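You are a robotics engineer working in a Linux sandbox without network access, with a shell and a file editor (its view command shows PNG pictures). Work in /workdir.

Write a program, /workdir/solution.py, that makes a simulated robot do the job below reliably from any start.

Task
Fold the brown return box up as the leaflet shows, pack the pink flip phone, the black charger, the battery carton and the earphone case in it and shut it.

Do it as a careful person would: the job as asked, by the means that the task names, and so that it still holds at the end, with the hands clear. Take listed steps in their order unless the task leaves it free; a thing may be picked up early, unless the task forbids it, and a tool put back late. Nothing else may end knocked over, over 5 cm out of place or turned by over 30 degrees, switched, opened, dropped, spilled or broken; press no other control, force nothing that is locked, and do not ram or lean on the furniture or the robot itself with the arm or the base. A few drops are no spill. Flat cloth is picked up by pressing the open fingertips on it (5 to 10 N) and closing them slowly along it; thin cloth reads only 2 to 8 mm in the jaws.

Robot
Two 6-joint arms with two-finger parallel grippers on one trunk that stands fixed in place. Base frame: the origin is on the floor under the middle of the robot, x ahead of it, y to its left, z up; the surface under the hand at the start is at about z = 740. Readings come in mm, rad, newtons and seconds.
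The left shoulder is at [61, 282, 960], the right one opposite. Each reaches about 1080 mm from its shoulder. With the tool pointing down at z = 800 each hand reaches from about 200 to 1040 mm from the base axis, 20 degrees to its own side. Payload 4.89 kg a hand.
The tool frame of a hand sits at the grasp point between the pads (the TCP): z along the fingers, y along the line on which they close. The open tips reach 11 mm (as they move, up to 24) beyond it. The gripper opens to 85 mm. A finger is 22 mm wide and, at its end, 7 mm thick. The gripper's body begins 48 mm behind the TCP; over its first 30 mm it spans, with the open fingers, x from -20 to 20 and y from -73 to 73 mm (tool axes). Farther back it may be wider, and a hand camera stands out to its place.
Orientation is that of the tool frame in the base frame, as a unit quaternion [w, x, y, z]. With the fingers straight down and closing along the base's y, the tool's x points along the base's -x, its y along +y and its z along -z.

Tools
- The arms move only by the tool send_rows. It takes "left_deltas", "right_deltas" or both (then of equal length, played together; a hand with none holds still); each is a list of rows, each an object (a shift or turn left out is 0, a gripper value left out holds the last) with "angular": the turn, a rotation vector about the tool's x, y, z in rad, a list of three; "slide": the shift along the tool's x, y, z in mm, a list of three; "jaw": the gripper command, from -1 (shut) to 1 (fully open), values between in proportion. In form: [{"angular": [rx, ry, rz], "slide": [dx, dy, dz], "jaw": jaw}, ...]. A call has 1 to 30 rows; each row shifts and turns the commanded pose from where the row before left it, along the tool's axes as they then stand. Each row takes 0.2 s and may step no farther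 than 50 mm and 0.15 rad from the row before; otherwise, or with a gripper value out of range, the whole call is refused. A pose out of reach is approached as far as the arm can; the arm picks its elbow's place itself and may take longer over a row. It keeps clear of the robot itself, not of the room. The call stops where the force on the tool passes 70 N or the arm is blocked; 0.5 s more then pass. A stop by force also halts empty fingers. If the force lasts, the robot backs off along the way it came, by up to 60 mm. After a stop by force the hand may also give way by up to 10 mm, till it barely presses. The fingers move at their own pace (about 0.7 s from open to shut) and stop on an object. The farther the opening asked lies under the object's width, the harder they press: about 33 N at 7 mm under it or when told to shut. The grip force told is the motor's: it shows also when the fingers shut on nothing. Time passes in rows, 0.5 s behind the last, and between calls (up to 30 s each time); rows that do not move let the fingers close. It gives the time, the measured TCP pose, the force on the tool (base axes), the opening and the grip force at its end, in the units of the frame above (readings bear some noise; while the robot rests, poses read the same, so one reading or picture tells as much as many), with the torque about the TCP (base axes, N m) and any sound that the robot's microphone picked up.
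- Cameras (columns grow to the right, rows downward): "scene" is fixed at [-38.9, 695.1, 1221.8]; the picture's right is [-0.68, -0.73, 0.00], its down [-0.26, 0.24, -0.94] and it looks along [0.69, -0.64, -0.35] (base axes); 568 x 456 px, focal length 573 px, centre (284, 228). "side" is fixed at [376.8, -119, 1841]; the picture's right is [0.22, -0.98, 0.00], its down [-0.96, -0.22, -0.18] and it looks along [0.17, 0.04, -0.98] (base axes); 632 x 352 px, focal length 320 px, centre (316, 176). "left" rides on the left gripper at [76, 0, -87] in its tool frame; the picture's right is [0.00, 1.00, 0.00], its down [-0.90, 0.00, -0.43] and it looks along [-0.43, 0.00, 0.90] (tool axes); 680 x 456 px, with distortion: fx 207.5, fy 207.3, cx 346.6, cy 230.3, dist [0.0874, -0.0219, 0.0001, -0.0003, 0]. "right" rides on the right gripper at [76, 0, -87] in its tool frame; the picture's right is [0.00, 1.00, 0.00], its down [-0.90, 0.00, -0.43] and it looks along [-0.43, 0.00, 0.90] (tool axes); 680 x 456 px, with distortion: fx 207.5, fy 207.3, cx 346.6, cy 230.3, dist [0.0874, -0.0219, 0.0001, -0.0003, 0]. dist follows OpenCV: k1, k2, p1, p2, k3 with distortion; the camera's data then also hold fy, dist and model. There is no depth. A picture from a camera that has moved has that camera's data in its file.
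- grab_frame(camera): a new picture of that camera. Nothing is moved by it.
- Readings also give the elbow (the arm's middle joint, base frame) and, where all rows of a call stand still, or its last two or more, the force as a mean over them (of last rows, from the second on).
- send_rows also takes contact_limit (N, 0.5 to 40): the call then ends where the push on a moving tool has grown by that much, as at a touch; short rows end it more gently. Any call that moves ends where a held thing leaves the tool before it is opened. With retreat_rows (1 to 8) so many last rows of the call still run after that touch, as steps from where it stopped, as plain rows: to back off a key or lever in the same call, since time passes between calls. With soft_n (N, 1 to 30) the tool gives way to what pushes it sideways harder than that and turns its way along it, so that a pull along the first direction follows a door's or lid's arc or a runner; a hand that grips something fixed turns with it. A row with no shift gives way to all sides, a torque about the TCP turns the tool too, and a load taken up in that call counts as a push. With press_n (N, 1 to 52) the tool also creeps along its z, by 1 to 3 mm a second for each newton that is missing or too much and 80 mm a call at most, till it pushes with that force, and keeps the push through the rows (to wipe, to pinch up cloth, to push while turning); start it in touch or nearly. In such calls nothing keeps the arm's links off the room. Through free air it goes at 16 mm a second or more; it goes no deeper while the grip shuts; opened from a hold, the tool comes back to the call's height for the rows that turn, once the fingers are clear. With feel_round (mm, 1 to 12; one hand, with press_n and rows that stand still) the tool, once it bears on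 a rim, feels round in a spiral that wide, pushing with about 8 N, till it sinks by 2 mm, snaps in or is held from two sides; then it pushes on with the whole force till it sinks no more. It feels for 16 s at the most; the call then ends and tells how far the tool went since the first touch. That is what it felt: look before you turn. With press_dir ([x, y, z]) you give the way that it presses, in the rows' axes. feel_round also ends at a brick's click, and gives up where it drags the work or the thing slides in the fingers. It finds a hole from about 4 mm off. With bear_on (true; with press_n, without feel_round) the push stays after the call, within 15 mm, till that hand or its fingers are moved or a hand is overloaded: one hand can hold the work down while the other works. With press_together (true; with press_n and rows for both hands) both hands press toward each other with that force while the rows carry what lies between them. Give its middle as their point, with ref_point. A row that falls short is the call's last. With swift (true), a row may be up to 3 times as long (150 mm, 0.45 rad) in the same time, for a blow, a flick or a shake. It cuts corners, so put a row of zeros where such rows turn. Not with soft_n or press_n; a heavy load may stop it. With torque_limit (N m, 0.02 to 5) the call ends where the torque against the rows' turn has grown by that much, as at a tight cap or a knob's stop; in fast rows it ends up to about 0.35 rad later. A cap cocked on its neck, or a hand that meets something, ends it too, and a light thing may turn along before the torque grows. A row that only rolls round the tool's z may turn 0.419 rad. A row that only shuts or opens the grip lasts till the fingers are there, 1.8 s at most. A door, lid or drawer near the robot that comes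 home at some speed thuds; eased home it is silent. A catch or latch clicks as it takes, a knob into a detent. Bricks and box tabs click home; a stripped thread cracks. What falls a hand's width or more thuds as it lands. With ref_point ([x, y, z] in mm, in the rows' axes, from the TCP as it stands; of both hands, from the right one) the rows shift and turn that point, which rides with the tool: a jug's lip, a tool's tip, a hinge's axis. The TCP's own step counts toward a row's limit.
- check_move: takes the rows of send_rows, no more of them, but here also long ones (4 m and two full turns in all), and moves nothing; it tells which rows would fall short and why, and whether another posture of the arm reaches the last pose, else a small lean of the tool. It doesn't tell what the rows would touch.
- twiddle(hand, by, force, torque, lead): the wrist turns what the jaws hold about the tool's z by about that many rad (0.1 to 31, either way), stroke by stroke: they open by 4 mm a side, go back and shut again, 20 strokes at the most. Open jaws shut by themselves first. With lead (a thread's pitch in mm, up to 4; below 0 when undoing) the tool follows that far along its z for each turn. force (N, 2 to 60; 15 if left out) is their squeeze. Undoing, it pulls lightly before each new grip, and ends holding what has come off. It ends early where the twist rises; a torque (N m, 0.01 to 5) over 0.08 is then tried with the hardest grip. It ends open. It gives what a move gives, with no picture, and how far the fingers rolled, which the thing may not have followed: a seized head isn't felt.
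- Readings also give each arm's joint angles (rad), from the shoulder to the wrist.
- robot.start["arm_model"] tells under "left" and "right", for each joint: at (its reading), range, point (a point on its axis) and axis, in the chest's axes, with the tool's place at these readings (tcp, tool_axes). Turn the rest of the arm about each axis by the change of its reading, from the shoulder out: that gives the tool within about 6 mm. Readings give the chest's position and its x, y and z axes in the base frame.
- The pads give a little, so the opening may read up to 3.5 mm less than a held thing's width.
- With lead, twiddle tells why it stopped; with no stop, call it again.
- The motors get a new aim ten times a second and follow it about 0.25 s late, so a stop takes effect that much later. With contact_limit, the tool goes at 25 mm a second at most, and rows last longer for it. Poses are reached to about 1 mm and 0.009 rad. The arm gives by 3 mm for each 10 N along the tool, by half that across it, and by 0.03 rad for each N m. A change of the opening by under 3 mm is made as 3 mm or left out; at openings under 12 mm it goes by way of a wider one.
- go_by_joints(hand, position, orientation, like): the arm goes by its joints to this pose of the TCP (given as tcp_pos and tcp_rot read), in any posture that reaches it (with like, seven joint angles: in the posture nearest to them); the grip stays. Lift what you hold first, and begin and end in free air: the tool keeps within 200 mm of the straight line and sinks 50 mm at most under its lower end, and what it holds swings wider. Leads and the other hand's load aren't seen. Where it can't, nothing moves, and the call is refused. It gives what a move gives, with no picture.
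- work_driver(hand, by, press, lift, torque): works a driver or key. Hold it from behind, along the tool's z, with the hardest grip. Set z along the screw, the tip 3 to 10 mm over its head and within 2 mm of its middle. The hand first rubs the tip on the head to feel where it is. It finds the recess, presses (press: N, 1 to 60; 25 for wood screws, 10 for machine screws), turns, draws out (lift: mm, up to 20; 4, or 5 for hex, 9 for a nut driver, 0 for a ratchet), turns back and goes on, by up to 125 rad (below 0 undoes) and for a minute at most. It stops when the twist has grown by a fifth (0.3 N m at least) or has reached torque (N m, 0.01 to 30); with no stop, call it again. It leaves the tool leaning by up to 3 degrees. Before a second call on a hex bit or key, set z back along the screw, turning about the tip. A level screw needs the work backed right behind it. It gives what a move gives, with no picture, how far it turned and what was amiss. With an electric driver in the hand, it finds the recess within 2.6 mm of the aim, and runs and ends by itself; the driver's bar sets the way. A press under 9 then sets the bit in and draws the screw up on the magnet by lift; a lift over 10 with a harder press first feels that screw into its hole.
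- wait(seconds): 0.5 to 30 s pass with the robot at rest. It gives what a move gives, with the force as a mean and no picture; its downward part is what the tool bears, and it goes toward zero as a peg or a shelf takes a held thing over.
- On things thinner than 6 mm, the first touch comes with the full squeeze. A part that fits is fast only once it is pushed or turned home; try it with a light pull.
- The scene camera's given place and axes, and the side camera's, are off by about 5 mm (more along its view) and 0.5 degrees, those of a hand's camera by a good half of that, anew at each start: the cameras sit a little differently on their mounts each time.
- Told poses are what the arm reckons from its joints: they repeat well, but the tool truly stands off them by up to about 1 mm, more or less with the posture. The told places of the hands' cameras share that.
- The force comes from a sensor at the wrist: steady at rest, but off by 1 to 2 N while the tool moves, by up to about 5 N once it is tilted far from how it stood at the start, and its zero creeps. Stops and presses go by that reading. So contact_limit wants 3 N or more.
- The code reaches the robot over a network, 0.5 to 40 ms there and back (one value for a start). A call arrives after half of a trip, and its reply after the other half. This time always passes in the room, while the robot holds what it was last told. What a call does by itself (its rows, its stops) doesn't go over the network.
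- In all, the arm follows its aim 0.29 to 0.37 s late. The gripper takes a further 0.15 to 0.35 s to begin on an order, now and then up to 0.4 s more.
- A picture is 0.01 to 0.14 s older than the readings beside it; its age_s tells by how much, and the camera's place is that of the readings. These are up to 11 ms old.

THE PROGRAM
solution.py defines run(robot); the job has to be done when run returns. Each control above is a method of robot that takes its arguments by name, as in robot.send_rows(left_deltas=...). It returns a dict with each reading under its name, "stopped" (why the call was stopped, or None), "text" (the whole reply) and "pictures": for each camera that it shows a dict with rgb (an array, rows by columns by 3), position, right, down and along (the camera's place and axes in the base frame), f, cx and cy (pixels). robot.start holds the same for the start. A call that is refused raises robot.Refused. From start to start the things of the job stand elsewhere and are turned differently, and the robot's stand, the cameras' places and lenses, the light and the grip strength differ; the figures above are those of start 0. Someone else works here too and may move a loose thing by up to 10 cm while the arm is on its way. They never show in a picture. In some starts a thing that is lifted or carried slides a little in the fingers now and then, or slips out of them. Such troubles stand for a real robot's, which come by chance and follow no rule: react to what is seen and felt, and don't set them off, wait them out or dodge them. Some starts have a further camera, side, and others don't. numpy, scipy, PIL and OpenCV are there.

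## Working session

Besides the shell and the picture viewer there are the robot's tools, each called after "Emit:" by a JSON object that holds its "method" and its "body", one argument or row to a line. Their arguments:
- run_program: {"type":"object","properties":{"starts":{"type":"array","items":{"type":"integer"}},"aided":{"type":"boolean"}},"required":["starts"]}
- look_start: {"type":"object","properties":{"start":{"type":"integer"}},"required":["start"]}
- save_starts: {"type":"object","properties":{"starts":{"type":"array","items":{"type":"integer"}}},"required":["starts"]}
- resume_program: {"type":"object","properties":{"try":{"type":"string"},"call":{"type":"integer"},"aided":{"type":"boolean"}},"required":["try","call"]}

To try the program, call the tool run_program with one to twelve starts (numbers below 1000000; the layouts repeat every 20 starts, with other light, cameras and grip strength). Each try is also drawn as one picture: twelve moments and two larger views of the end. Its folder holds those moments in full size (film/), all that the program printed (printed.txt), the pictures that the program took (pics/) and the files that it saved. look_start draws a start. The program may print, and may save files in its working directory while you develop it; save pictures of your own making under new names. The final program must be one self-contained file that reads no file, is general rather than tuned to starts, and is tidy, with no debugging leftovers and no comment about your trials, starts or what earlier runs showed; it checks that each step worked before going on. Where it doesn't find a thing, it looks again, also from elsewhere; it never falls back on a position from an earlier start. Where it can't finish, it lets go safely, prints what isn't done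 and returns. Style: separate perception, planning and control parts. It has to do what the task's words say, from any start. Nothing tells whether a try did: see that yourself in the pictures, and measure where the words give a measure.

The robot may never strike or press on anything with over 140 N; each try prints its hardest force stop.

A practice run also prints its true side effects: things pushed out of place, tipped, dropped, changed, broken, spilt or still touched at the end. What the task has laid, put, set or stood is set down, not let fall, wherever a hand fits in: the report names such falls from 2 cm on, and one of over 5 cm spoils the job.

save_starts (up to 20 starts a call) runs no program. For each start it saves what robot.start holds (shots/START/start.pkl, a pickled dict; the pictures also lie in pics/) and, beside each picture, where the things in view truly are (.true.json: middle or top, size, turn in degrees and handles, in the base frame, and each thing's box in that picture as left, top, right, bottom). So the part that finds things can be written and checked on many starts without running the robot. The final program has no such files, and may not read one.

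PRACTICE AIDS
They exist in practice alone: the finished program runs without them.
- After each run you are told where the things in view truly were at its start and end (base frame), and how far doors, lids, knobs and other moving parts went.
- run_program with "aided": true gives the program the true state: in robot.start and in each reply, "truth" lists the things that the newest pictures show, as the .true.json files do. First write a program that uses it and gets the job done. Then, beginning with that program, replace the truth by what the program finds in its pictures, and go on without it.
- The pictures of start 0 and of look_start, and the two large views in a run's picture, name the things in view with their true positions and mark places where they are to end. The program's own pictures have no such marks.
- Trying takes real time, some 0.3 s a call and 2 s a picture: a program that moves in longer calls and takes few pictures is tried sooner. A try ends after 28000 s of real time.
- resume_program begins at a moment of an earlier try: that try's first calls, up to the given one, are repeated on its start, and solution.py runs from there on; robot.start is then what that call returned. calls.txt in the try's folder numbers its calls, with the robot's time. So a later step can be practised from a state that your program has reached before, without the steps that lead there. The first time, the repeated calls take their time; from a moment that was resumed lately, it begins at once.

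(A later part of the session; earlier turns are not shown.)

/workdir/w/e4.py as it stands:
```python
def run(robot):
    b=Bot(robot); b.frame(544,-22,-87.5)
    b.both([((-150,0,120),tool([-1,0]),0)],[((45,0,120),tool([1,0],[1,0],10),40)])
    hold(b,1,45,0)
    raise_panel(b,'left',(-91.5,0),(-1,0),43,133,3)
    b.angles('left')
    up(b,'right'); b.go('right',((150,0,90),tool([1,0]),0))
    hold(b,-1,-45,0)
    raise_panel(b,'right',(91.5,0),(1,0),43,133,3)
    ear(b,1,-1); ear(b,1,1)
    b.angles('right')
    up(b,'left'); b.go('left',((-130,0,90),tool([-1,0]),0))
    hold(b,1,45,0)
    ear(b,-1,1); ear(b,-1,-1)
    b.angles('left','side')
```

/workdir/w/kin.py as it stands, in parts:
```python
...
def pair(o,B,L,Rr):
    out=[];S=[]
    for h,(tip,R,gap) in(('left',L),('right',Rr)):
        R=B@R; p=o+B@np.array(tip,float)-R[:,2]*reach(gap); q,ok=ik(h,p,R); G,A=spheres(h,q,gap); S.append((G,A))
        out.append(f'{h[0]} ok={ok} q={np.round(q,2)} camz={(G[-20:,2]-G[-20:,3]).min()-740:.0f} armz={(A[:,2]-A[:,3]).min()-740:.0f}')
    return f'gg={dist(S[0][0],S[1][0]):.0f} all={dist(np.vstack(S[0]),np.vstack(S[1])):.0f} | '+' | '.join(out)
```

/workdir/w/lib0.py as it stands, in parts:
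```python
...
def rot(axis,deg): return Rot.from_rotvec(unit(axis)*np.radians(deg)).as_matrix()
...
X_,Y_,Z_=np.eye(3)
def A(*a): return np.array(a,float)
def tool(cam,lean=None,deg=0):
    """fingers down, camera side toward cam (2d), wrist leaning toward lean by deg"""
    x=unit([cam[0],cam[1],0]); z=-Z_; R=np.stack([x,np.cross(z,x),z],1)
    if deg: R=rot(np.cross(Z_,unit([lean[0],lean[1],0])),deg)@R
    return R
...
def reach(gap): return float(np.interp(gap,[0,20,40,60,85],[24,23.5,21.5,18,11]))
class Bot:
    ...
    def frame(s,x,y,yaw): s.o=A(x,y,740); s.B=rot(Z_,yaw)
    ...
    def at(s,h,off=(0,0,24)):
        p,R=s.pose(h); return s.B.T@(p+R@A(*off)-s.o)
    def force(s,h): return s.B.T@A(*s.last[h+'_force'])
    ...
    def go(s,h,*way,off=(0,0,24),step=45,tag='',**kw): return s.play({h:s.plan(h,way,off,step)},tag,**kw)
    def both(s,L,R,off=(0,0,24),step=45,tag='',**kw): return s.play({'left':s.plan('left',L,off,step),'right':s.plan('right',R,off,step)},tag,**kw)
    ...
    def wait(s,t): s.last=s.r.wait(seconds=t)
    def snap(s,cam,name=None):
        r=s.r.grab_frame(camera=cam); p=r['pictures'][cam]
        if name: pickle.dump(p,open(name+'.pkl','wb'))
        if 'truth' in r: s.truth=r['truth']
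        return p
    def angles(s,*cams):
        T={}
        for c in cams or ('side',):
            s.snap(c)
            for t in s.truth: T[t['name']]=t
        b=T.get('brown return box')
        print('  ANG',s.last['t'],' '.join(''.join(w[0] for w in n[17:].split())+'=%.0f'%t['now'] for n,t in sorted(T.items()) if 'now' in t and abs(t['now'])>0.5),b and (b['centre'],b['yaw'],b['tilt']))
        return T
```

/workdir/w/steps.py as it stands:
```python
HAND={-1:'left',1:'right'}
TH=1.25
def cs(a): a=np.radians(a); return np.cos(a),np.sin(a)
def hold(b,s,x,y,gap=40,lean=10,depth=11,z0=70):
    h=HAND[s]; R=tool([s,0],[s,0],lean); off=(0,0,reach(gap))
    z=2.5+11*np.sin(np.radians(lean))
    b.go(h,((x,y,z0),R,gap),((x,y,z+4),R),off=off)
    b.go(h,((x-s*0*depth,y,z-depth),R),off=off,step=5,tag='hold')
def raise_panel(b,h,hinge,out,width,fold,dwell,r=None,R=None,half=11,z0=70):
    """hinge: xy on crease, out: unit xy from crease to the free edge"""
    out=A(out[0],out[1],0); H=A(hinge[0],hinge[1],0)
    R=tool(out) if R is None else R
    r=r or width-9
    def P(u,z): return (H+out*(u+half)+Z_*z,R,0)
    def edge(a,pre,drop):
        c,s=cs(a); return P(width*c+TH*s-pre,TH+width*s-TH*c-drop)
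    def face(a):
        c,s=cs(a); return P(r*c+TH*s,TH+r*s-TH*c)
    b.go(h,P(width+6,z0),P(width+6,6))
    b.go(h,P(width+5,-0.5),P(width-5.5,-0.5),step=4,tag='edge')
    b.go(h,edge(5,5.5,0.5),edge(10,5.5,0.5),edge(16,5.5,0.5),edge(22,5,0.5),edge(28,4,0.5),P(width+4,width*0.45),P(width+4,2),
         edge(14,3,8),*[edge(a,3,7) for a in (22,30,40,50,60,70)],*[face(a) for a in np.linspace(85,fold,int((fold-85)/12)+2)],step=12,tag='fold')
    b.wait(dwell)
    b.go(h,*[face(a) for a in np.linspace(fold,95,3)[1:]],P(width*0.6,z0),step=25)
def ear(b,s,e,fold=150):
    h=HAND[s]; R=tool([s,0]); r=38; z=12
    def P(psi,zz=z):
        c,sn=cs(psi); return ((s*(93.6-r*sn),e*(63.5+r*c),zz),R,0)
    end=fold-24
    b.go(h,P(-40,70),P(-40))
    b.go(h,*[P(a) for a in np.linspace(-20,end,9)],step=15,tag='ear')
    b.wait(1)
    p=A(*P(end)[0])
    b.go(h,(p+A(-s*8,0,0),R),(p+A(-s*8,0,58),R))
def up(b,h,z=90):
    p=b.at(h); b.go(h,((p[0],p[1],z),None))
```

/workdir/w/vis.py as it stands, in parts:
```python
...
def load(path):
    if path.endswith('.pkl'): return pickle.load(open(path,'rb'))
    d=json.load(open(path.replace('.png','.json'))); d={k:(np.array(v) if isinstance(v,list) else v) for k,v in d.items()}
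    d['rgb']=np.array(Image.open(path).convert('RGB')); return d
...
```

Emit:
{"method": "run_program", "body": {
  "starts": [0],
  "aided": true
}}

```text
start 0: the program ran to its end; ended at 38 s after 25 calls; force stops 0; side effects: bx is still touched; picture: runs/010_start0/film.png
truly, at the start (base frame, mm): brown return box middle [544.0, -22.0, 741.0], turned -87.0 degrees; pink flip phone middle [618.0, 161.0, 749.0], turned -96.0 degrees; brown return box inside top [546.0, -22.0, 743.0], turned -87.0 degrees; black charger middle [689.0, 243.0, 751.0], turned 116.0 degrees; battery carton middle [734.0, -253.0, 748.0], turned 64.0 degrees; earphone case middle [453.0, -247.0, 750.0], turned 161.0 degrees; brown return box left back ear middle [627.0, 95.0, 741.0], turned to 0.0 degrees (shut 90.0, open 0.0); leaflet middle [929.0, 236.0, 873.0], turned -86.0 degrees; brown return box left lid wing middle [713.0, 89.0, 741.0], turned to 0.0 degrees (shut 90.0, open 0.0); brown return box left side middle [539.0, 91.0, 741.0], turned to 0.0 degrees (shut 90.0, open 0.0); brown return box right back ear middle [637.0, -131.0, 741.0], turned to 0.0 degrees (shut 90.0, open 0.0); brown return box right lid wing middle [722.0, -117.0, 741.0], turned to 0.0 degrees (shut 90.0, open 0.0); brown return box right side middle [549.0, -135.0, 741.0], turned to 0.0 degrees (shut 90.0, open 0.0); square speaker middle [712.0, -679.0, 777.0], turned -90.0 degrees; brown return box left front ear middle [449.0, 87.0, 741.0], turned to -0.0 degrees (shut 90.0, open 0.0); blue pin plug middle [750.0, 559.0, 744.0], turned -90.0 degrees
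truly, at the end (base frame, mm): brown return box middle [544.0, -22.0, 741.0], turned -87.0 degrees; pink flip phone middle [618.0, 161.0, 749.0], turned -96.0 degrees; brown return box inside top [546.0, -22.0, 743.0], turned -87.0 degrees; black charger middle [689.0, 243.0, 751.0], turned 116.0 degrees; battery carton middle [734.0, -253.0, 748.0], turned 64.0 degrees; earphone case middle [453.0, -247.0, 750.0], turned 161.0 degrees; brown return box left side middle [539.0, 91.0, 741.0], turned to 0.0 degrees (shut 90.0, open 0.0); brown return box right side middle [549.0, -135.0, 741.0], turned to 0.0 degrees (shut 90.0, open 0.0); brown return box left front ear middle [449.0, 87.0, 742.0], turned to 0.0 degrees (shut 90.0, open 0.0); brown return box back wall middle [633.0, -18.0, 741.0], turned to 0.0 degrees (shut 90.0, open 0.0); brown return box front wall middle [456.0, -26.0, 742.0], turned to 0.0 degrees (shut 90.0, open 0.0); brown return box right back ear middle [637.0, -131.0, 741.0], turned to 0.0 degrees (shut 90.0, open 0.0); brown return box right front ear middle [459.0, -139.0, 742.0], turned to 0.0 degrees (shut 90.0, open 0.0); brown return box left back ear middle [627.0, 95.0, 742.0], turned to 0.0 degrees (shut 90.0, open 0.0); brown return box wall top middle [431.0, -27.0, 742.0], turned to -0.0 degrees (shut 90.0, open 0.0); brown return box inner wall middle [407.0, -28.0, 742.0], turned to -0.0 degrees (shut 90.0, open 0.0)
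truly, parts that move: brown return box left back ear turns from 90 (shut) to 0 (open) degrees: 0 at the start, 0 to 0 on the way, 0 at the end; brown return box left lid wing turns from 90 (shut) to 0 (open) degrees: 0 at the start, 0 to 0 on the way, 0 at the end; brown return box left side turns from 90 (shut) to 0 (open) degrees: 0 at the start, 0 to 0.5 on the way, 0 at the end; brown return box right back ear turns from 90 (shut) to 0 (open) degrees: 0 at the start, 0 to 0 on the way, 0 at the end; brown return box right lid wing turns from 90 (shut) to 0 (open) degrees: 0 at the start, 0 to 0 on the way, 0 at the end; brown return box right side turns from 90 (shut) to 0 (open) degrees: 0 at the start, 0 to 0 on the way, 0 at the end; brown return box left front ear turns from 90 (shut) to 0 (open) degrees: -0 at the start, -0 to -0 on the way, 0 at the end; brown return box back wall turns from 90 (shut) to 0 (open) degrees: -0 at the start, -0 to -0 on the way, 0 at the end
hold r [44.7  0.7  2.5] e [ 0.1  0.7 11.5] F [ 1.3 -4.5 24.1] g 42.0
x table [-142.1  -20.3   -0.3] [-2.4 -0.1  4.8]
x 0.3 [-135.   -20.2   -0.1] [-13.2  -1.    1.8]
x 1.0 [-135.   -20.4    0.8] [-12.3   0.9   0.6]
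x 1.7 [-135.   -20.6    1.4] [-10.8  -0.4   0.8]
x 2.4 [-134.8  -20.5    2.7] [-9.9 -0.1  0.6]
back table [-141.   -20.4   -0.5] [-2.  -0.1  3.9]
back 0.3 [-131.6  -19.4    2.3] [-2.1 -0.5  4.1]
back 1.0 [-131.6  -20.1    2.4] [-1.4 -0.   2.9]
back 1.7 [-131.1  -20.3    2.6] [-0.7  0.2  1.4]
back 2.4 [-131.1  -20.2    3. ] [0.2 0.1 0.2]
pad table [-141.5  -20.     0.1] [-1.9 -0.1  4.2]
pad 0.3 [-133.9  -20.3    0.5] [-8.8  0.3  0.3]
pad 1.0 [-131.5  -20.3    2.9] [-1.   0.2  2.6]
pad 1.7 [-130.7  -20.3    3.2] [-0.1  0.7  2.8]
pad 2.4 [-130.5  -20.5    3.5] [-0.2 -0.2 -0.4]
  ANG 37.7  ([544.0, -22.0, 741.0], -87.0, 0)
```

```bash
cd /workdir; python3 - <<'E'
s=open('w/steps.py').read()
s=s.replace("R=tool(out) if R is None else R","R=tool(out,-out,4); off=(-11,0,24.2)")
s=s.replace("out*(u+half)","out*u")
s=s.replace("b.go(h,P(width+6,z0),P(width+6,6))","b.go(h,P(width+6,z0),P(width+6,6),off=off)")
s=s.replace("b.go(h,P(width+5,-0.5),P(width-5.5,-0.5),step=4,tag='edge')","b.go(h,P(width+5,-0.5),P(width-4.5,-0.5),step=4,tag='edge',off=off)")
s=s.replace("""b.go(h,edge(5,5.5,0.5),edge(10,5.5,0.5),edge(16,5.5,0.5),edge(22,5,0.5),edge(28,4,0.5),P(width+4,width*0.45),P(width+4,2),""",
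"""b.go(h,edge(3,4.5,0.5),edge(6,4.5,0.5),edge(10,4.5,0.5),edge(16,4.5,0.5),edge(22,4.5,0.5),edge(28,4,0.5),off=off,tag='lift')
    b.go(h,P(width+4,width*0.45),P(width+4,2),P(width+4,2),""")
s=s.replace("step=12,tag='fold')","step=12,tag='fold',off=off)").replace("P(width*0.6,z0),step=25)","P(width*0.6,z0),step=25,off=off)")
open('w/steps.py','w').write(s)
s=open('w/e4.py').read()
s=s.replace("ear(b,1,-1); ear(b,1,1)","b.angles('right'); ear(b,1,-1); b.angles('right'); ear(b,1,1)")
open('w/e4.py','w').write(s)
E
cat w/lib0.py w/steps.py w/e4.py > solution.py
```

```text
(no output)
```

Emit:
{"method": "run_program", "body": {
  "starts": [0],
  "aided": true
}}

```text
start 0: the program ran to its end; ended at 76 s after 45 calls; force stops 0; side effects: bx is still touched; picture: runs/011_start0/film.png
truly, at the start (base frame, mm): brown return box middle [544.0, -22.0, 741.0], turned -87.0 degrees; pink flip phone middle [618.0, 161.0, 749.0], turned -96.0 degrees; brown return box inside top [546.0, -22.0, 743.0], turned -87.0 degrees; black charger middle [689.0, 243.0, 751.0], turned 116.0 degrees; battery carton middle [734.0, -253.0, 748.0], turned 64.0 degrees; earphone case middle [453.0, -247.0, 750.0], turned 161.0 degrees; brown return box left back ear middle [627.0, 95.0, 741.0], turned to 0.0 degrees (shut 90.0, open 0.0); leaflet middle [929.0, 236.0, 873.0], turned -86.0 degrees; brown return box left lid wing middle [713.0, 89.0, 741.0], turned to 0.0 degrees (shut 90.0, open 0.0); brown return box left side middle [539.0, 91.0, 741.0], turned to 0.0 degrees (shut 90.0, open 0.0); brown return box right back ear middle [637.0, -131.0, 741.0], turned to 0.0 degrees (shut 90.0, open 0.0); brown return box right lid wing middle [722.0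, -117.0, 741.0], turned to 0.0 degrees (shut 90.0, open 0.0); brown return box right side middle [549.0, -135.0, 741.0], turned to 0.0 degrees (shut 90.0, open 0.0); square speaker middle [712.0, -679.0, 777.0], turned -90.0 degrees; brown return box left front ear middle [449.0, 87.0, 741.0], turned to -0.0 degrees (shut 90.0, open 0.0); blue pin plug middle [750.0, 559.0, 744.0], turned -90.0 degrees
truly, at the end (base frame, mm): brown return box middle [545.0, -22.0, 741.0], turned -87.0 degrees; pink flip phone middle [618.0, 161.0, 749.0], turned -96.0 degrees; brown return box inside top [547.0, -22.0, 743.0], turned -87.0 degrees; black charger middle [689.0, 243.0, 751.0], turned 116.0 degrees; battery carton middle [734.0, -253.0, 748.0], turned 64.0 degrees; earphone case middle [453.0, -247.0, 750.0], turned 161.0 degrees; brown return box right side middle [550.0, -135.0, 743.0], turned to 3.8 degrees (shut 90.0, open 0.0); brown return box front wall middle [457.0, -26.0, 742.0], turned to 0.0 degrees (shut 90.0, open 0.0); brown return box back wall middle [634.0, -18.0, 741.0], turned to 0.0 degrees (shut 90.0, open 0.0); brown return box right back ear middle [638.0, -131.0, 743.0], turned to 0.0 degrees (shut 90.0, open 0.0); brown return box right front ear middle [460.0, -139.0, 743.0], turned to 0.0 degrees (shut 90.0, open 0.0); brown return box left side middle [540.0, 91.0, 743.0], turned to 3.1 degrees (shut 90.0, open 0.0); brown return box left front ear middle [450.0, 87.0, 743.0], turned to 0.0 degrees (shut 90.0, open 0.0); brown return box wall top middle [432.0, -27.0, 742.0], turned to -0.0 degrees (shut 90.0, open 0.0); brown return box inner wall middle [408.0, -28.0, 742.0], turned to -0.0 degrees (shut 90.0, open 0.0); brown return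 box left back ear middle [628.0, 95.0, 743.0], turned to 0.0 degrees (shut 90.0, open 0.0)
truly, parts that move: brown return box left back ear turns from 90 (shut) to 0 (open) degrees: 0 at the start, 0 to 0 on the way, 0 at the end; brown return box left lid wing turns from 90 (shut) to 0 (open) degrees: 0 at the start, 0 to 0 on the way, 0 at the end; brown return box left side turns from 90 (shut) to 0 (open) degrees: 0 at the start, 0 to 3.1 on the way, 3.1 at the end; brown return box right back ear turns from 90 (shut) to 0 (open) degrees: 0 at the start, 0 to 0 on the way, 0 at the end; brown return box right lid wing turns from 90 (shut) to 0 (open) degrees: 0 at the start, 0 to 0 on the way, 0 at the end; brown return box right side turns from 90 (shut) to 0 (open) degrees: 0 at the start, 0 to 3.8 on the way, 3.8 at the end; brown return box left front ear turns from 90 (shut) to 0 (open) degrees: -0 at the start, -0 to -0 on the way, 0 at the end; brown return box front wall turns from 90 (shut) to 0 (open) degrees: -0 at the start, -0 to -0 on the way, 0 at the end
hold r [44.2  0.2  2.4] e [-0.4  0.2 11.4] F [ 2.9 -5.9 25.8] g 41.2
edge l [-145.9   -0.     1.1] e [-4.6 -0.   0.6] F [-14.   -0.4   4.6] g 0.0
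lift l [-136.7   -0.2   21. ] e [ 0.3 -0.2  0.2] F [ 0.4 -0.1 -0.3] g 0.0
fold l [-80.   -0.7  27.6] e [ 0.2 -0.7 -0.4] F [0.4 0.3 0.2] g 0.0
  ANG 20.7 ls=3 ([545.0, -23.0, 741.0], -87.0, 0)
hold l [-44.    1.1   2.3] e [ 0.7  1.2 11.4] F [-0.6 -3.9 28.2] g 42.0
edge r [145.6   0.2   0.8] e [4.3 0.1 0.3] F [15.6 -0.4  0.4] g 0.0
lift r [137.1  -0.5  21.1] e [ 0.1 -0.5  0.3] F [ 0.7 -0.6 -0.6] g 0.0
fold r [79.8 -0.9 28.1] e [-0.4 -0.9  0.1] F [ 1.  -1.2 -0.5] g 0.0
  ANG 40.5 ls=3 rs=4 ([545.0, -22.0, 741.0], -87.0, 0)
ear r [ 62.7 -42.   12.3] e [-0.2 -0.8  0.3] F [ 0.4 -0.4 -0.1] g 0.0
  ANG 47.9 ls=3 rs=4 ([545.0, -22.0, 741.0], -87.0, 0)
ear r [62.4 40.  12. ] e [-0.6 -1.1  0. ] F [-0.3 -0.3  0.1] g 0.0
  ANG 55.6 ls=3 rs=4 ([545.0, -22.0, 741.0], -87.0, 0)
hold r [44.  -0.4  2.4] e [-0.7 -0.4 11.5] F [-0.2 -3.7 26.4] g 42.0
ear l [-62.6  40.8  12. ] e [ 0.3 -0.5  0. ] F [0.9 0.6 0.2] g 0.0
ear l [-63.5 -41.7  12.5] e [-0.6 -0.6  0.5] F [ 0.7 -0.7  0.5] g 0.0
  ANG 76.3 ls=3 rs=4 ([545.0, -22.0, 741.0], -87.0, 0)
```

```bash
cd /workdir; cat > w/e5.py <<'E'
def run(robot):
    b=Bot(robot); b.frame(544,-22,-87.5)
    R=tool([-1,0],[1,0],4); off=(-11,0,24.2)
    b.cmd['left']=(b.o+b.B@(A(-130,0,-0.5)-R@A(*off)),b.B@R)
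    for a in np.arange(1.5,17,1.5):
        c,s=cs(a); b.go('left',((-91.5-43*c-TH*s+4.5,0,TH+43*s-TH*c-0.5),R),off=off)
        print(a,b.at('left',off),b.force('left'),b.B.T@A(*b.last['left_moment'])*1000,b.force('right'))
    b.angles('left')
E
cat w/lib0.py w/steps.py w/e5.py > solution.py
```

```text
(no output)
```

Emit:
{"method": "resume_program", "body": {
  "try": "011_start0",
  "call": 5,
  "aided": true
}}

```text
start 0: the program ran to its end; ended at 19 s after 12 calls; force stops 0; side effects: bx is still touched; bx left side is still touched; picture: runs/012_start0/film.png
truly, at the start (base frame, mm): brown return box middle [544.0, -22.0, 741.0], turned -87.0 degrees; pink flip phone middle [618.0, 161.0, 749.0], turned -96.0 degrees; brown return box inside top [546.0, -22.0, 743.0], turned -87.0 degrees; black charger middle [689.0, 243.0, 751.0], turned 116.0 degrees; battery carton middle [734.0, -253.0, 748.0], turned 64.0 degrees; earphone case middle [453.0, -247.0, 750.0], turned 161.0 degrees; brown return box left back ear middle [627.0, 95.0, 741.0], turned to 0.0 degrees (shut 90.0, open 0.0); leaflet middle [929.0, 236.0, 873.0], turned -86.0 degrees; brown return box left lid wing middle [713.0, 89.0, 741.0], turned to 0.0 degrees (shut 90.0, open 0.0); brown return box left side middle [539.0, 91.0, 741.0], turned to 0.0 degrees (shut 90.0, open 0.0); brown return box right back ear middle [637.0, -131.0, 741.0], turned to 0.0 degrees (shut 90.0, open 0.0); brown return box right lid wing middle [722.0, -117.0, 741.0], turned to 0.0 degrees (shut 90.0, open 0.0); brown return box right side middle [549.0, -135.0, 741.0], turned to 0.0 degrees (shut 90.0, open 0.0); square speaker middle [712.0, -679.0, 777.0],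 turned -90.0 degrees; brown return box left front ear middle [449.0, 87.0, 741.0], turned to -0.0 degrees (shut 90.0, open 0.0); blue pin plug middle [750.0, 559.0, 744.0], turned -90.0 degrees
truly, at the end (base frame, mm): brown return box middle [544.0, -23.0, 741.0], turned -87.0 degrees; pink flip phone middle [618.0, 161.0, 749.0], turned -96.0 degrees; brown return box inside top [546.0, -23.0, 743.0], turned -87.0 degrees; black charger middle [689.0, 243.0, 751.0], turned 116.0 degrees; battery carton middle [734.0, -253.0, 748.0], turned 64.0 degrees; earphone case middle [453.0, -247.0, 750.0], turned 161.0 degrees; brown return box left side middle [539.0, 89.0, 746.0], turned to 13.1 degrees (shut 90.0, open 0.0); brown return box right side middle [550.0, -136.0, 741.0], turned to 0.0 degrees (shut 90.0, open 0.0); brown return box left back ear middle [627.0, 93.0, 746.0], turned to 0.0 degrees (shut 90.0, open 0.0); brown return box left front ear middle [449.0, 85.0, 746.0], turned to 0.0 degrees (shut 90.0, open 0.0); brown return box back wall middle [633.0, -19.0, 741.0], turned to 0.0 degrees (shut 90.0, open 0.0); brown return box front wall middle [456.0, -27.0, 742.0], turned to 0.0 degrees (shut 90.0, open 0.0); brown return box right back ear middle [637.0, -132.0, 741.0], turned to 0.0 degrees (shut 90.0, open 0.0); brown return box right front ear middle [459.0, -140.0, 742.0], turned to 0.0 degrees (shut 90.0, open 0.0); brown return box wall top middle [431.0, -28.0, 742.0], turned to -0.0 degrees (shut 90.0, open 0.0); brown return box inner wall middle [407.0, -29.0, 742.0], turned to -0.0 degrees (shut 90.0, open 0.0)
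truly, parts that move: brown return box left back ear turns from 90 (shut) to 0 (open) degrees: 0 at the start, 0 to 0 on the way, 0 at the end; brown return box left lid wing turns from 90 (shut) to 0 (open) degrees: 0 at the start, 0 to 0 on the way, 0 at the end; brown return box left side turns from 90 (shut) to 0 (open) degrees: 0 at the start, 0 to 13.1 on the way, 13.1 at the end; brown return box right back ear turns from 90 (shut) to 0 (open) degrees: 0 at the start, 0 to 0 on the way, 0 at the end; brown return box right lid wing turns from 90 (shut) to 0 (open) degrees: 0 at the start, 0 to 0 on the way, 0 at the end; brown return box right side turns from 90 (shut) to 0 (open) degrees: 0 at the start, 0 to 0 on the way, 0 at the end; brown return box left front ear turns from 90 (shut) to 0 (open) degrees: -0 at the start, -0 to -0 on the way, 0 at the end; brown return box front wall turns from 90 (shut) to 0 (open) degrees: -0 at the start, -0 to -0 on the way, 0 at the end
1.5 [-134.8    0.1   -0.3] [-12.6   2.3   1.3] [-44.7 352.3   0. ] [ 4.2 -4.  25.6]
3.0 [-134.5    0.1    0.5] [-11.9   2.1   0. ] [ 15.3 349.7   0. ] [ 4.6 -3.9 25. ]
4.5 [-134.2   -0.1    2.3] [-11.9   2.3  -0.4] [ 42.6 288.4  10. ] [ 4.9 -4.1 25.2]
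6.0 [-134.1   -0.1    2.8] [-12.    2.1  -0.5] [ 83.  296.7  10. ] [ 4.9 -3.9 25. ]
7.5 [-134.1   -0.1    3.9] [-11.7   2.7  -0.9] [ 34.4 328.8   0. ] [ 5.  -3.8 25.2]
9.0 [-134.    -0.2    4.3] [-11.9   2.2  -0.9] [ 84.8 336.6   0. ] [ 5.2 -3.9 24.8]
10.5 [-133.8   -0.1    6. ] [-11.5   2.2  -0.9] [ 64.8 337.5 -10. ] [ 5.2 -3.9 25.3]
12.0 [-133.5   -0.2    6.9] [-11.8   2.4  -1.1] [ 13.1 299.7   0. ] [ 5.4 -3.8 25.1]
13.5 [-133.3   -0.3    7.8] [-11.7   2.2  -1.4] [ 42.6 288.4   0. ] [ 5.8 -3.9 24.7]
15.0 [-133.2   -0.1    8.8] [-11.7   2.3  -1.3] [ 23.9 319.3 -10. ] [ 5.7 -3.8 24.8]
16.5 [-133.    -0.2    9.8] [-11.6   2.2  -1.6] [ 14.4 329.7 -10. ] [ 5.5 -3.9 24.9]
  ANG 18.8 ls=13 ([544.0, -23.0, 741.0], -87.0, 0)
```

```bash
cd /workdir; python3 - <<'E'
s=open('w/steps.py').read()
i=s.index("    b.go(h,P(width+5,-0.5)"); j=s.index("    b.wait(dwell)")
s=s[:i]+"""    deg=lambda z: np.degrees(np.arcsin(z/width))
    pre=5.5
    b.go(h,P(width+5,-0.5),P(width-pre,-0.5),step=4,tag='edge',off=off)
    b.go(h,*[edge(deg(z),pre,0.5) for z in (1,2,3,4,5.2,6.4,7.5)],P(width+2,6),P(width+2,-0.5),P(width+2,-0.5),P(width-2,-0.5),P(width-pre,-0.5),P(width-pre,-0.5),
        *[edge(deg(z+2.5),pre,3) for z in (1.5,3,5,7,9,11.5,14,16.5)],step=12,off=off,tag='lift')
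    b.go(h,P(width+2,12),P(width+2,2),P(width+2,2),
         edge(14,2,8),*[edge(a,3,7) for a in (18,24,31,40,50,60,70)],*[face(a) for a in np.linspace(85,fold,int((fold-85)/12)+2)],step=12,tag='fold',off=off)
"""+s[j:]
open('w/steps.py','w').write(s)
E
cat w/lib0.py w/steps.py w/e4.py > solution.py
```

```text
(no output)
```

Emit:
{"method": "run_program", "body": {
  "starts": [0],
  "aided": true
}}

```text
start 0: the program ran to its end; ended at 84 s after 45 calls; force stops 2, the hardest at 136 N; side effects: bx right side is still touched; picture: runs/013_start0/film.png
truly, at the start (base frame, mm): brown return box middle [544.0, -22.0, 741.0], turned -87.0 degrees; pink flip phone middle [618.0, 161.0, 749.0], turned -96.0 degrees; brown return box inside top [546.0, -22.0, 743.0], turned -87.0 degrees; black charger middle [689.0, 243.0, 751.0], turned 116.0 degrees; battery carton middle [734.0, -253.0, 748.0], turned 64.0 degrees; earphone case middle [453.0, -247.0, 750.0], turned 161.0 degrees; brown return box left back ear middle [627.0, 95.0, 741.0], turned to 0.0 degrees (shut 90.0, open 0.0); leaflet middle [929.0, 236.0, 873.0], turned -86.0 degrees; brown return box left lid wing middle [713.0, 89.0, 741.0], turned to 0.0 degrees (shut 90.0, open 0.0); brown return box left side middle [539.0, 91.0, 741.0], turned to 0.0 degrees (shut 90.0, open 0.0); brown return box right back ear middle [637.0, -131.0, 741.0], turned to 0.0 degrees (shut 90.0, open 0.0); brown return box right lid wing middle [722.0, -117.0, 741.0], turned to 0.0 degrees (shut 90.0, open 0.0); brown return box right side middle [549.0, -135.0, 741.0], turned to 0.0 degrees (shut 90.0, open 0.0); square speaker middle [712.0, -679.0, 777.0], turned -90.0 degrees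; brown return box left front ear middle [449.0, 87.0, 741.0], turned to -0.0 degrees (shut 90.0, open 0.0); blue pin plug middle [750.0, 559.0, 744.0], turned -90.0 degrees
truly, at the end (base frame, mm): brown return box middle [518.0, 20.0, 742.0], turned -77.0 degrees; pink flip phone middle [598.0, 186.0, 749.0], turned -73.0 degrees; brown return box inside top [520.0, 21.0, 743.0], turned -77.0 degrees; black charger middle [689.0, 243.0, 751.0], turned 116.0 degrees; battery carton middle [734.0, -253.0, 748.0], turned 64.0 degrees; earphone case middle [453.0, -247.0, 750.0], turned 161.0 degrees; brown return box right side middle [544.0, -90.0, 742.0], turned to 1.9 degrees (shut 90.0, open 0.0); brown return box right front ear middle [476.0, -105.0, 769.0], turned to 77.0 degrees (shut 90.0, open 0.0); brown return box right back ear middle [629.0, -69.0, 742.0], turned to -0.0 degrees (shut 90.0, open 0.0); brown return box left side middle [496.0, 115.0, 762.0], turned to 74.6 degrees (shut 90.0, open 0.0); brown return box front wall middle [432.0, 0.0, 742.0], turned to 0.6 degrees (shut 90.0, open 0.0); brown return box back wall middle [604.0, 41.0, 742.0], turned to 0.0 degrees (shut 90.0, open 0.0); brown return box left front ear middle [408.0, 94.0, 762.0], turned to -0.0 degrees (shut 90.0, open 0.0); brown return box wall top middle [408.0, -6.0, 742.0], turned to -0.0 degrees (shut 90.0, open 0.0); brown return box left back ear middle [581.0, 135.0, 762.0], turned to 0.0 degrees (shut 90.0, open 0.0); brown return box inner wall middle [384.0, -11.0, 742.0], turned to -0.0 degrees (shut 90.0, open 0.0)
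truly, parts that move: brown return box left back ear turns from 90 (shut) to 0 (open) degrees: 0 at the start, 0 to 0 on the way, 0 at the end; brown return box left lid wing turns from 90 (shut) to 0 (open) degrees: 0 at the start, 0 to 0 on the way, 0 at the end; brown return box left side turns from 90 (shut) to 0 (open) degrees: 0 at the start, 0 to 132.4 on the way, 74.6 at the end; brown return box right back ear turns from 90 (shut) to 0 (open) degrees: 0 at the start, -4.3 to 0 on the way, -0 at the end; brown return box right lid wing turns from 90 (shut) to 0 (open) degrees: 0 at the start, 0 to 0 on the way, 0 at the end; brown return box right side turns from 90 (shut) to 0 (open) degrees: 0 at the start, 0 to 132.5 on the way, 1.9 at the end; brown return box left front ear turns from 90 (shut) to 0 (open) degrees: -0 at the start, -0 to -0 on the way, -0 at the end; brown return box back wall turns from 90 (shut) to 0 (open) degrees: -0 at the start, -0 to 0.3 on the way, 0 at the end
hold r [44.7  0.7  2.5] e [ 0.1  0.7 11.5] F [ 1.3 -4.5 24.1] g 42.0
edge l [-145.9   -0.2    0.9] e [-5.6 -0.2  0.4] F [-15.7   0.9   4.4] g 0.0
lift l [-141.6    0.3   16.7] e [-5.1  0.3 -0.4] F [-15.5   0.6   1.3] g 0.0
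fold l [-80.2   0.3  28.4] e [0.  0.2 0.4] F [-1.7  1.5  2.7] g 0.0
  ANG 23.9 ls=75 ([544.0, -23.0, 741.0], -87.0, 0)
hold l [-44.    1.2   2.3] e [ 0.6  1.3 11.3] F [-2.6 -4.9 29.5] g 42.4
edge r [146.2  -0.2   1.2] e [ 5.7 -0.2  0.7] F [17.4  0.   0.7] g 0.0
lift r [142.5  -0.4  17.2] e [ 5.9 -0.3  0.1] F [17.3  0.5  1.3] g 0.0
fold r [80.9 -0.5 28.7] e [ 0.5 -0.4  0.7] F [ 3.1 -1.3  2.7] g 0.0
  ANG 47.3 ls=75 rs=75 ([545.0, -22.0, 741.0], -87.0, 0)
ear r [ 62.7 -42.   12. ] e [-0.2 -0.8  0. ] F [-0.4 -1.3  0.4] g 0.0
  ANG 54.7 ls=75 rfe=78 rs=69 ([545.0, -23.0, 741.0], -87.0, 0)
ear r [ 85.2 108.2  30.4] e [0. 0. 0.] F [ 2.4 -1.8  2.9] g 0.0
  ANG 62.0 ls=74 rbe=-1 rfe=77 rs=48 ([524.0, 13.0, 741.0], -76.0, 0)
hold r [44.1  2.1  2.4] e [-0.6  2.  11.5] F [ 2.2 -0.4 28.4] g 41.6
ear l [-65.4  40.3  21.9] e [-2.1 -0.5  9.9] F [1.  0.1 0. ] g 0.0
ear l [-105.4  -88.8   42.5] e [0. 0. 0.] F [0.2 0.5 0.5] g 0.0
  ANG 83.5 fw=1 ls=75 rfe=77 rs=2 ([518.0, 20.0, 742.0], -77.0, 0)
```

```bash
cd /workdir; python3 - <<'E'
s=open('w/steps.py').read()
i=s.index("def ear("); j=s.index("def up(")
s=s[:i]+'''def ear(b,s,e,g_end=13):
    h=HAND[s]; R=tool([0,-1]); r=38; z=14; G=50; off=(0,0,21.2)
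    def C(xp,y,zz=z,g=G): return ((s*(xp+g/2),e*y,zz),R,g)
    def P(psi):
        c,sn=cs(psi); return C(99-r*sn,63.5+r*c)
    b.go(h,C(132,100,72),off=off)
    b.go(h,C(132,100),off=off,step=18)
    b.go(h,C(115,101),*[P(a) for a in np.linspace(0,125,7)],C(71,30),C(72,23,g=36),C(93.5-g_end,23,g=g_end),*[C(93.5-g_end,23,g=g_end)]*4,off=off,step=15,tag='ear')
    b.go(h,*[C(62,23)]*4,C(62,23,72),off=off,step=20)
'''+s[j:]
s=s.replace("b.go(h,P(width+6,z0),P(width+6,6),off=off)","b.go(h,P(width+6,z0),off=off); b.go(h,P(width+6,6),off=off,step=18)")
s=s.replace("b.go(h,((x,y,z0),R,gap),((x,y,z+4),R),off=off)","b.go(h,((x,y,z0),R,gap),off=off); b.go(h,((x,y,z+4),R),off=off,step=18)")
open('w/steps.py','w').write(s)
E
cat runs/013_start0/calls.txt | sed -n 17,24p
cat > w/e4b.py <<'E'
def run(robot):
    b=Bot(robot); b.frame(545,-22.5,-87.5)
    ear(b,1,-1); b.angles('right'); ear(b,1,1)
    b.angles('right')
    up(b,'left'); b.go('left',((-130,0,90),tool([0,-1]),50))
    hold(b,1,45,0)
    ear(b,-1,1); ear(b,-1,-1)
    b.angles('left','side')
E
cat w/lib0.py w/steps.py w/e4b.py > solution.py
```

```text
17 37.9 s send_rows
18 42.1 s send_rows
19 45.6 s wait
20 47.3 s send_rows
21 47.3 s grab_frame
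22 49.3 s send_rows
23 51.8 s send_rows
24 53.3 s wait
```

Emit:
{"method": "resume_program", "body": {
  "try": "013_start0",
  "call": 20,
  "aided": true
}}

```text
start 0: the program ran to its end; ended at 100 s after 25 calls; force stops 0; side effects: bx is still touched; picture: runs/014_start0/film.png
truly, at the start (base frame, mm): brown return box middle [544.0, -22.0, 741.0], turned -87.0 degrees; pink flip phone middle [618.0, 161.0, 749.0], turned -96.0 degrees; brown return box inside top [546.0, -22.0, 743.0], turned -87.0 degrees; black charger middle [689.0, 243.0, 751.0], turned 116.0 degrees; battery carton middle [734.0, -253.0, 748.0], turned 64.0 degrees; earphone case middle [453.0, -247.0, 750.0], turned 161.0 degrees; brown return box left back ear middle [627.0, 95.0, 741.0], turned to 0.0 degrees (shut 90.0, open 0.0); leaflet middle [929.0, 236.0, 873.0], turned -86.0 degrees; brown return box left lid wing middle [713.0, 89.0, 741.0], turned to 0.0 degrees (shut 90.0, open 0.0); brown return box left side middle [539.0, 91.0, 741.0], turned to 0.0 degrees (shut 90.0, open 0.0); brown return box right back ear middle [637.0, -131.0, 741.0], turned to 0.0 degrees (shut 90.0, open 0.0); brown return box right lid wing middle [722.0, -117.0, 741.0], turned to 0.0 degrees (shut 90.0, open 0.0); brown return box right side middle [549.0, -135.0, 741.0], turned to 0.0 degrees (shut 90.0, open 0.0); square speaker middle [712.0, -679.0, 777.0], turned -90.0 degrees; brown return box left front ear middle [449.0, 87.0, 741.0], turned to -0.0 degrees (shut 90.0, open 0.0); blue pin plug middle [750.0, 559.0, 744.0], turned -90.0 degrees
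truly, at the end (base frame, mm): brown return box middle [546.0, -23.0, 741.0], turned -87.0 degrees; pink flip phone middle [575.0, 101.0, 749.0], turned -87.0 degrees; brown return box inside top [547.0, -23.0, 743.0], turned -87.0 degrees; black charger middle [689.0, 243.0, 751.0], turned 116.0 degrees; battery carton middle [734.0, -253.0, 748.0], turned 64.0 degrees; earphone case middle [453.0, -247.0, 750.0], turned 161.0 degrees; brown return box right side middle [550.0, -122.0, 762.0], turned to 67.4 degrees (shut 90.0, open 0.0); brown return box right back ear middle [612.0, -97.0, 771.0], turned to 91.4 degrees (shut 90.0, open 0.0); brown return box right front ear middle [486.0, -100.0, 772.0], turned to 90.2 degrees (shut 90.0, open 0.0); brown return box left front ear middle [479.0, 50.0, 772.0], turned to 90.3 degrees (shut 90.0, open 0.0); brown return box left side middle [541.0, 77.0, 761.0], turned to 66.4 degrees (shut 90.0, open 0.0); brown return box back wall middle [634.0, -19.0, 741.0], turned to 0.0 degrees (shut 90.0, open 0.0); brown return box front wall middle [458.0, -27.0, 742.0], turned to 0.0 degrees (shut 90.0, open 0.0); brown return box left back ear middle [603.0, 58.0, 771.0], turned to 94.3 degrees (shut 90.0, open 0.0); brown return box wall top middle [433.0, -28.0, 742.0], turned to -0.0 degrees (shut 90.0, open 0.0); brown return box inner wall middle [408.0, -29.0, 742.0], turned to -0.0 degrees (shut 90.0, open 0.0)
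truly, parts that move: brown return box left back ear turns from 90 (shut) to 0 (open) degrees: 0 at the start, 0 to 171 on the way, 94.3 at the end; brown return box left lid wing turns from 90 (shut) to 0 (open) degrees: 0 at the start, 0 to 0 on the way, 0 at the end; brown return box left side turns from 90 (shut) to 0 (open) degrees: 0 at the start, 0 to 132.4 on the way, 66.4 at the end; brown return box right back ear turns from 90 (shut) to 0 (open) degrees: 0 at the start, 0 to 170.4 on the way, 91.4 at the end; brown return box right lid wing turns from 90 (shut) to 0 (open) degrees: 0 at the start, 0 to 0 on the way, 0 at the end; brown return box right side turns from 90 (shut) to 0 (open) degrees: 0 at the start, 0 to 132.5 on the way, 67.4 at the end; brown return box left front ear turns from 90 (shut) to 0 (open) degrees: -0 at the start, -0 to 168.5 on the way, 90.3 at the end; brown return box back wall turns from 90 (shut) to 0 (open) degrees: -0 at the start, -0 to -0 on the way, 0 at the end
ear r [ 86.7 -22.5  11.2] e [-0.4  0.4  0. ] F [ 1.4 -0.3  0. ] g 13.2
  ANG 58.6 ls=75 rfe=91 rs=65 ([545.0, -23.0, 741.0], -87.0, 0)
ear r [87.7 22.8 11.1] e [ 0.7 -0.2 -0.1] F [ 3.8 -1.4  0.9] g 11.2
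  ANG 68.5 ls=75 rbe=92 rfe=90 rs=67 ([545.0, -23.0, 741.0], -87.0, 0)
hold r [44.7  0.8  2.4] e [ 0.   0.8 11.4] F [ 2.4 -3.9 28.8] g 41.6
ear l [-89.8  23.7  18.3] e [-2.6  0.6  7.1] F [-8.3 -0.3 15.6] g 14.4
ear l [-87.1 -22.5  11.2] e [-0.1  0.6  0. ] F [-1.3 -0.8  1.3] g 13.2
  ANG 100.1 lbe=94 lfe=90 ls=66 rbe=91 rfe=90 rs=67 ([546.0, -23.0, 741.0], -87.0, 0)
```

```bash
cd /workdir; cat > w/t1.py <<'E'
import sys; sys.path.insert(0,'w')
from kin import *
from lib0 import tool,rot,Z_
np.set_printoptions(precision=2)
for o in ([570,-20,740.],[640,-100,740],[520,90,740]):
  o=np.array(o); B=rot(Z_,-90); print(o)
  for W in (((-10,-55,25),tool([-1,0]),45),((-10,-55,45),tool([-1,0],[0,-1],20),45)):
    for Hd in (((25,28,3),tool([1,1],[1,1],15),40),((30,25,3),tool([0,1],[0,1],12),40),((30,28,3),tool([1,2],[1,2],15),40),((30,25,3),tool([1,1],[1,1],20),40)):
        print(pair(o,B,W,Hd)[:15],end=' | ')
    print()
E
python3 w/t1.py
```

```text
[570. -20. 740.]
gg=24 all=24 |  | gg=12 all=-4 |  | gg=26 all=23 |  | gg=37 all=37 |  | 
gg=51 all=51 |  | gg=42 all=42 |  | gg=54 all=54 |  | gg=57 all=57 |  | 
[ 640 -100  740]
gg=24 all=16 |  | gg=12 all=-19 | | gg=26 all=8 | l | gg=37 all=35 |  | 
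gg=51 all=51 |  | gg=42 all=42 |  | gg=54 all=54 |  | gg=57 all=57 |  | 
[520  90 740]
gg=24 all=24 |  | gg=12 all=12 |  | gg=26 all=26 |  | gg=37 all=37 |  | 
gg=51 all=51 |  | gg=42 all=42 |  | gg=54 all=54 |  | gg=57 all=57 |  | 
```

```bash
cd /workdir; python3 - <<'E'
s=open('w/lib0.py').read()
s=s.replace("""        for c in cams or ('side',):
            s.snap(c)
            for t in s.truth: T[t['name']]=t
""","""        for t in s.last.get('truth',[]): T[t['name']]=t
        for c in cams:
            s.snap(c)
            for t in s.truth: T[t['name']]=t
""")
s=s.replace("b and (b['centre'],b['yaw'],b['tilt']))","b and (s.B.T@(A(*b['centre'])-s.o),b['yaw'],b['tilt']))")
open('w/lib0.py','w').write(s)
s=open('w/steps.py').read()
i=s.index("def hold("); j=s.index("def raise_panel(")
s=s[:i]+'''def hold(b,s,x,y,cam=None,gap=40,lean=10,depth=11,z0=70):
    h=HAND[s]; cam=cam or [s,0]; R=tool(cam,cam,lean); off=(0,0,reach(gap))
    z=2.5+11*np.sin(np.radians(lean))
    b.go(h,((x,y,z0),R,gap),off=off); b.go(h,((x,y,z+4),R),off=off,step=18)
    b.go(h,((x,y,z-depth),R),off=off,step=5,tag='hold')
'''+s[j:]
i=s.index("def ear("); j=s.index("def up(")
s=s[:i]+'''def ear(b,s,e,g_end=13):
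    h=HAND[s]; R=tool([0,-1]); r=38; z=14; G=50; off=(0,0,21.2)
    def C(xp,y,zz=z,g=G): return ((s*(xp+g/2),e*y,zz),R,g)
    def P(psi):
        c,sn=cs(psi); return C(99-r*sn,63.5+r*c,z if psi>10 else 26,g=G if psi<=90 else 105-(99-r*sn))
    b.go(h,C(132,100,72),off=off)
    b.go(h,C(132,100,26),off=off,step=18)
    b.go(h,C(115,101,26),*[P(a) for a in (0,20,40,60,80,100,115,130)],C(71,30,g=32),C(72,23,g=28),C(93.5-g_end,23,g=g_end),*[C(93.5-g_end,23,g=g_end)]*5,off=off,step=15,tag='ear')
    b.angles()
    b.go(h,*[C(74,23,g=21)]*2,C(74,8,g=21),C(74,-8,g=21),C(74,-8,g=21),C(74,-8,72,g=21),off=off,step=20)
    b.angles()
'''+s[j:]
open('w/steps.py','w').write(s)
E
python3 - <<'E'
import json,glob,numpy as np
for s in (9,):
    T={}
    for f in glob.glob(f'/workdir/shots/{s}/pics/*.true.json'):
        for t in json.load(open(f))['things']: T[t['name']]=t
    for n,t in T.items():
        if 'pivot' in t: print(n,t['pivot'],t['axis'])
E
cat > w/e6.py <<'E'
def run(robot):
    b=Bot(robot); b.frame(629,-100,-83)
    b.both([((-150,0,120),tool([-1,0]),0)],[((45,0,120),tool([1,0],[1,0],10),40)])
    hold(b,1,45,0)
    raise_panel(b,'left',(-91.5,0),(-1,0),43,133,4)
    b.angles()
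    up(b,'right'); b.go('right',((150,0,90),tool([1,0]),0))
    hold(b,-1,-45,0)
    raise_panel(b,'right',(91.5,0),(1,0),43,133,4)
    b.angles('right')
    ear(b,1,-1); ear(b,1,1)
    up(b,'left'); b.go('left',((-130,0,90),tool([0,-1]),50))
    hold(b,1,45,0)
    b.angles('left')
    ear(b,-1,1); ear(b,-1,-1)
    up(b,'right'); b.go('left',((-60,-130,90),tool([0,-1]),0))
    hold(b,1,25,25,cam=[1,1],lean=20)
    b.angles('left','side')
E
cat w/lib0.py w/steps.py w/e6.py > solution.py
```

```text
brown return box left back ear [677.0, 21.0, 741.0] [0.13, -0.99, 0.0]
brown return box left lid wing [788.0, 8.0, 741.0] [0.99, 0.13, 0.0]
brown return box left side [617.0, -10.0, 741.0] [0.99, 0.13, 0.0]
brown return box right front ear [581.0, -221.0, 741.0] [-0.13, 0.99, 0.0]
brown return box right side [641.0, -191.0, 741.0] [-0.99, -0.13, 0.0]
brown return box left front ear [552.0, 4.0, 741.0] [-0.13, 0.99, 0.0]
brown return box back wall [695.0, -92.0, 741.0] [0.13, -0.99, 0.0]
brown return box right back ear [707.0, -205.0, 741.0] [0.13, -0.99, 0.0]
```

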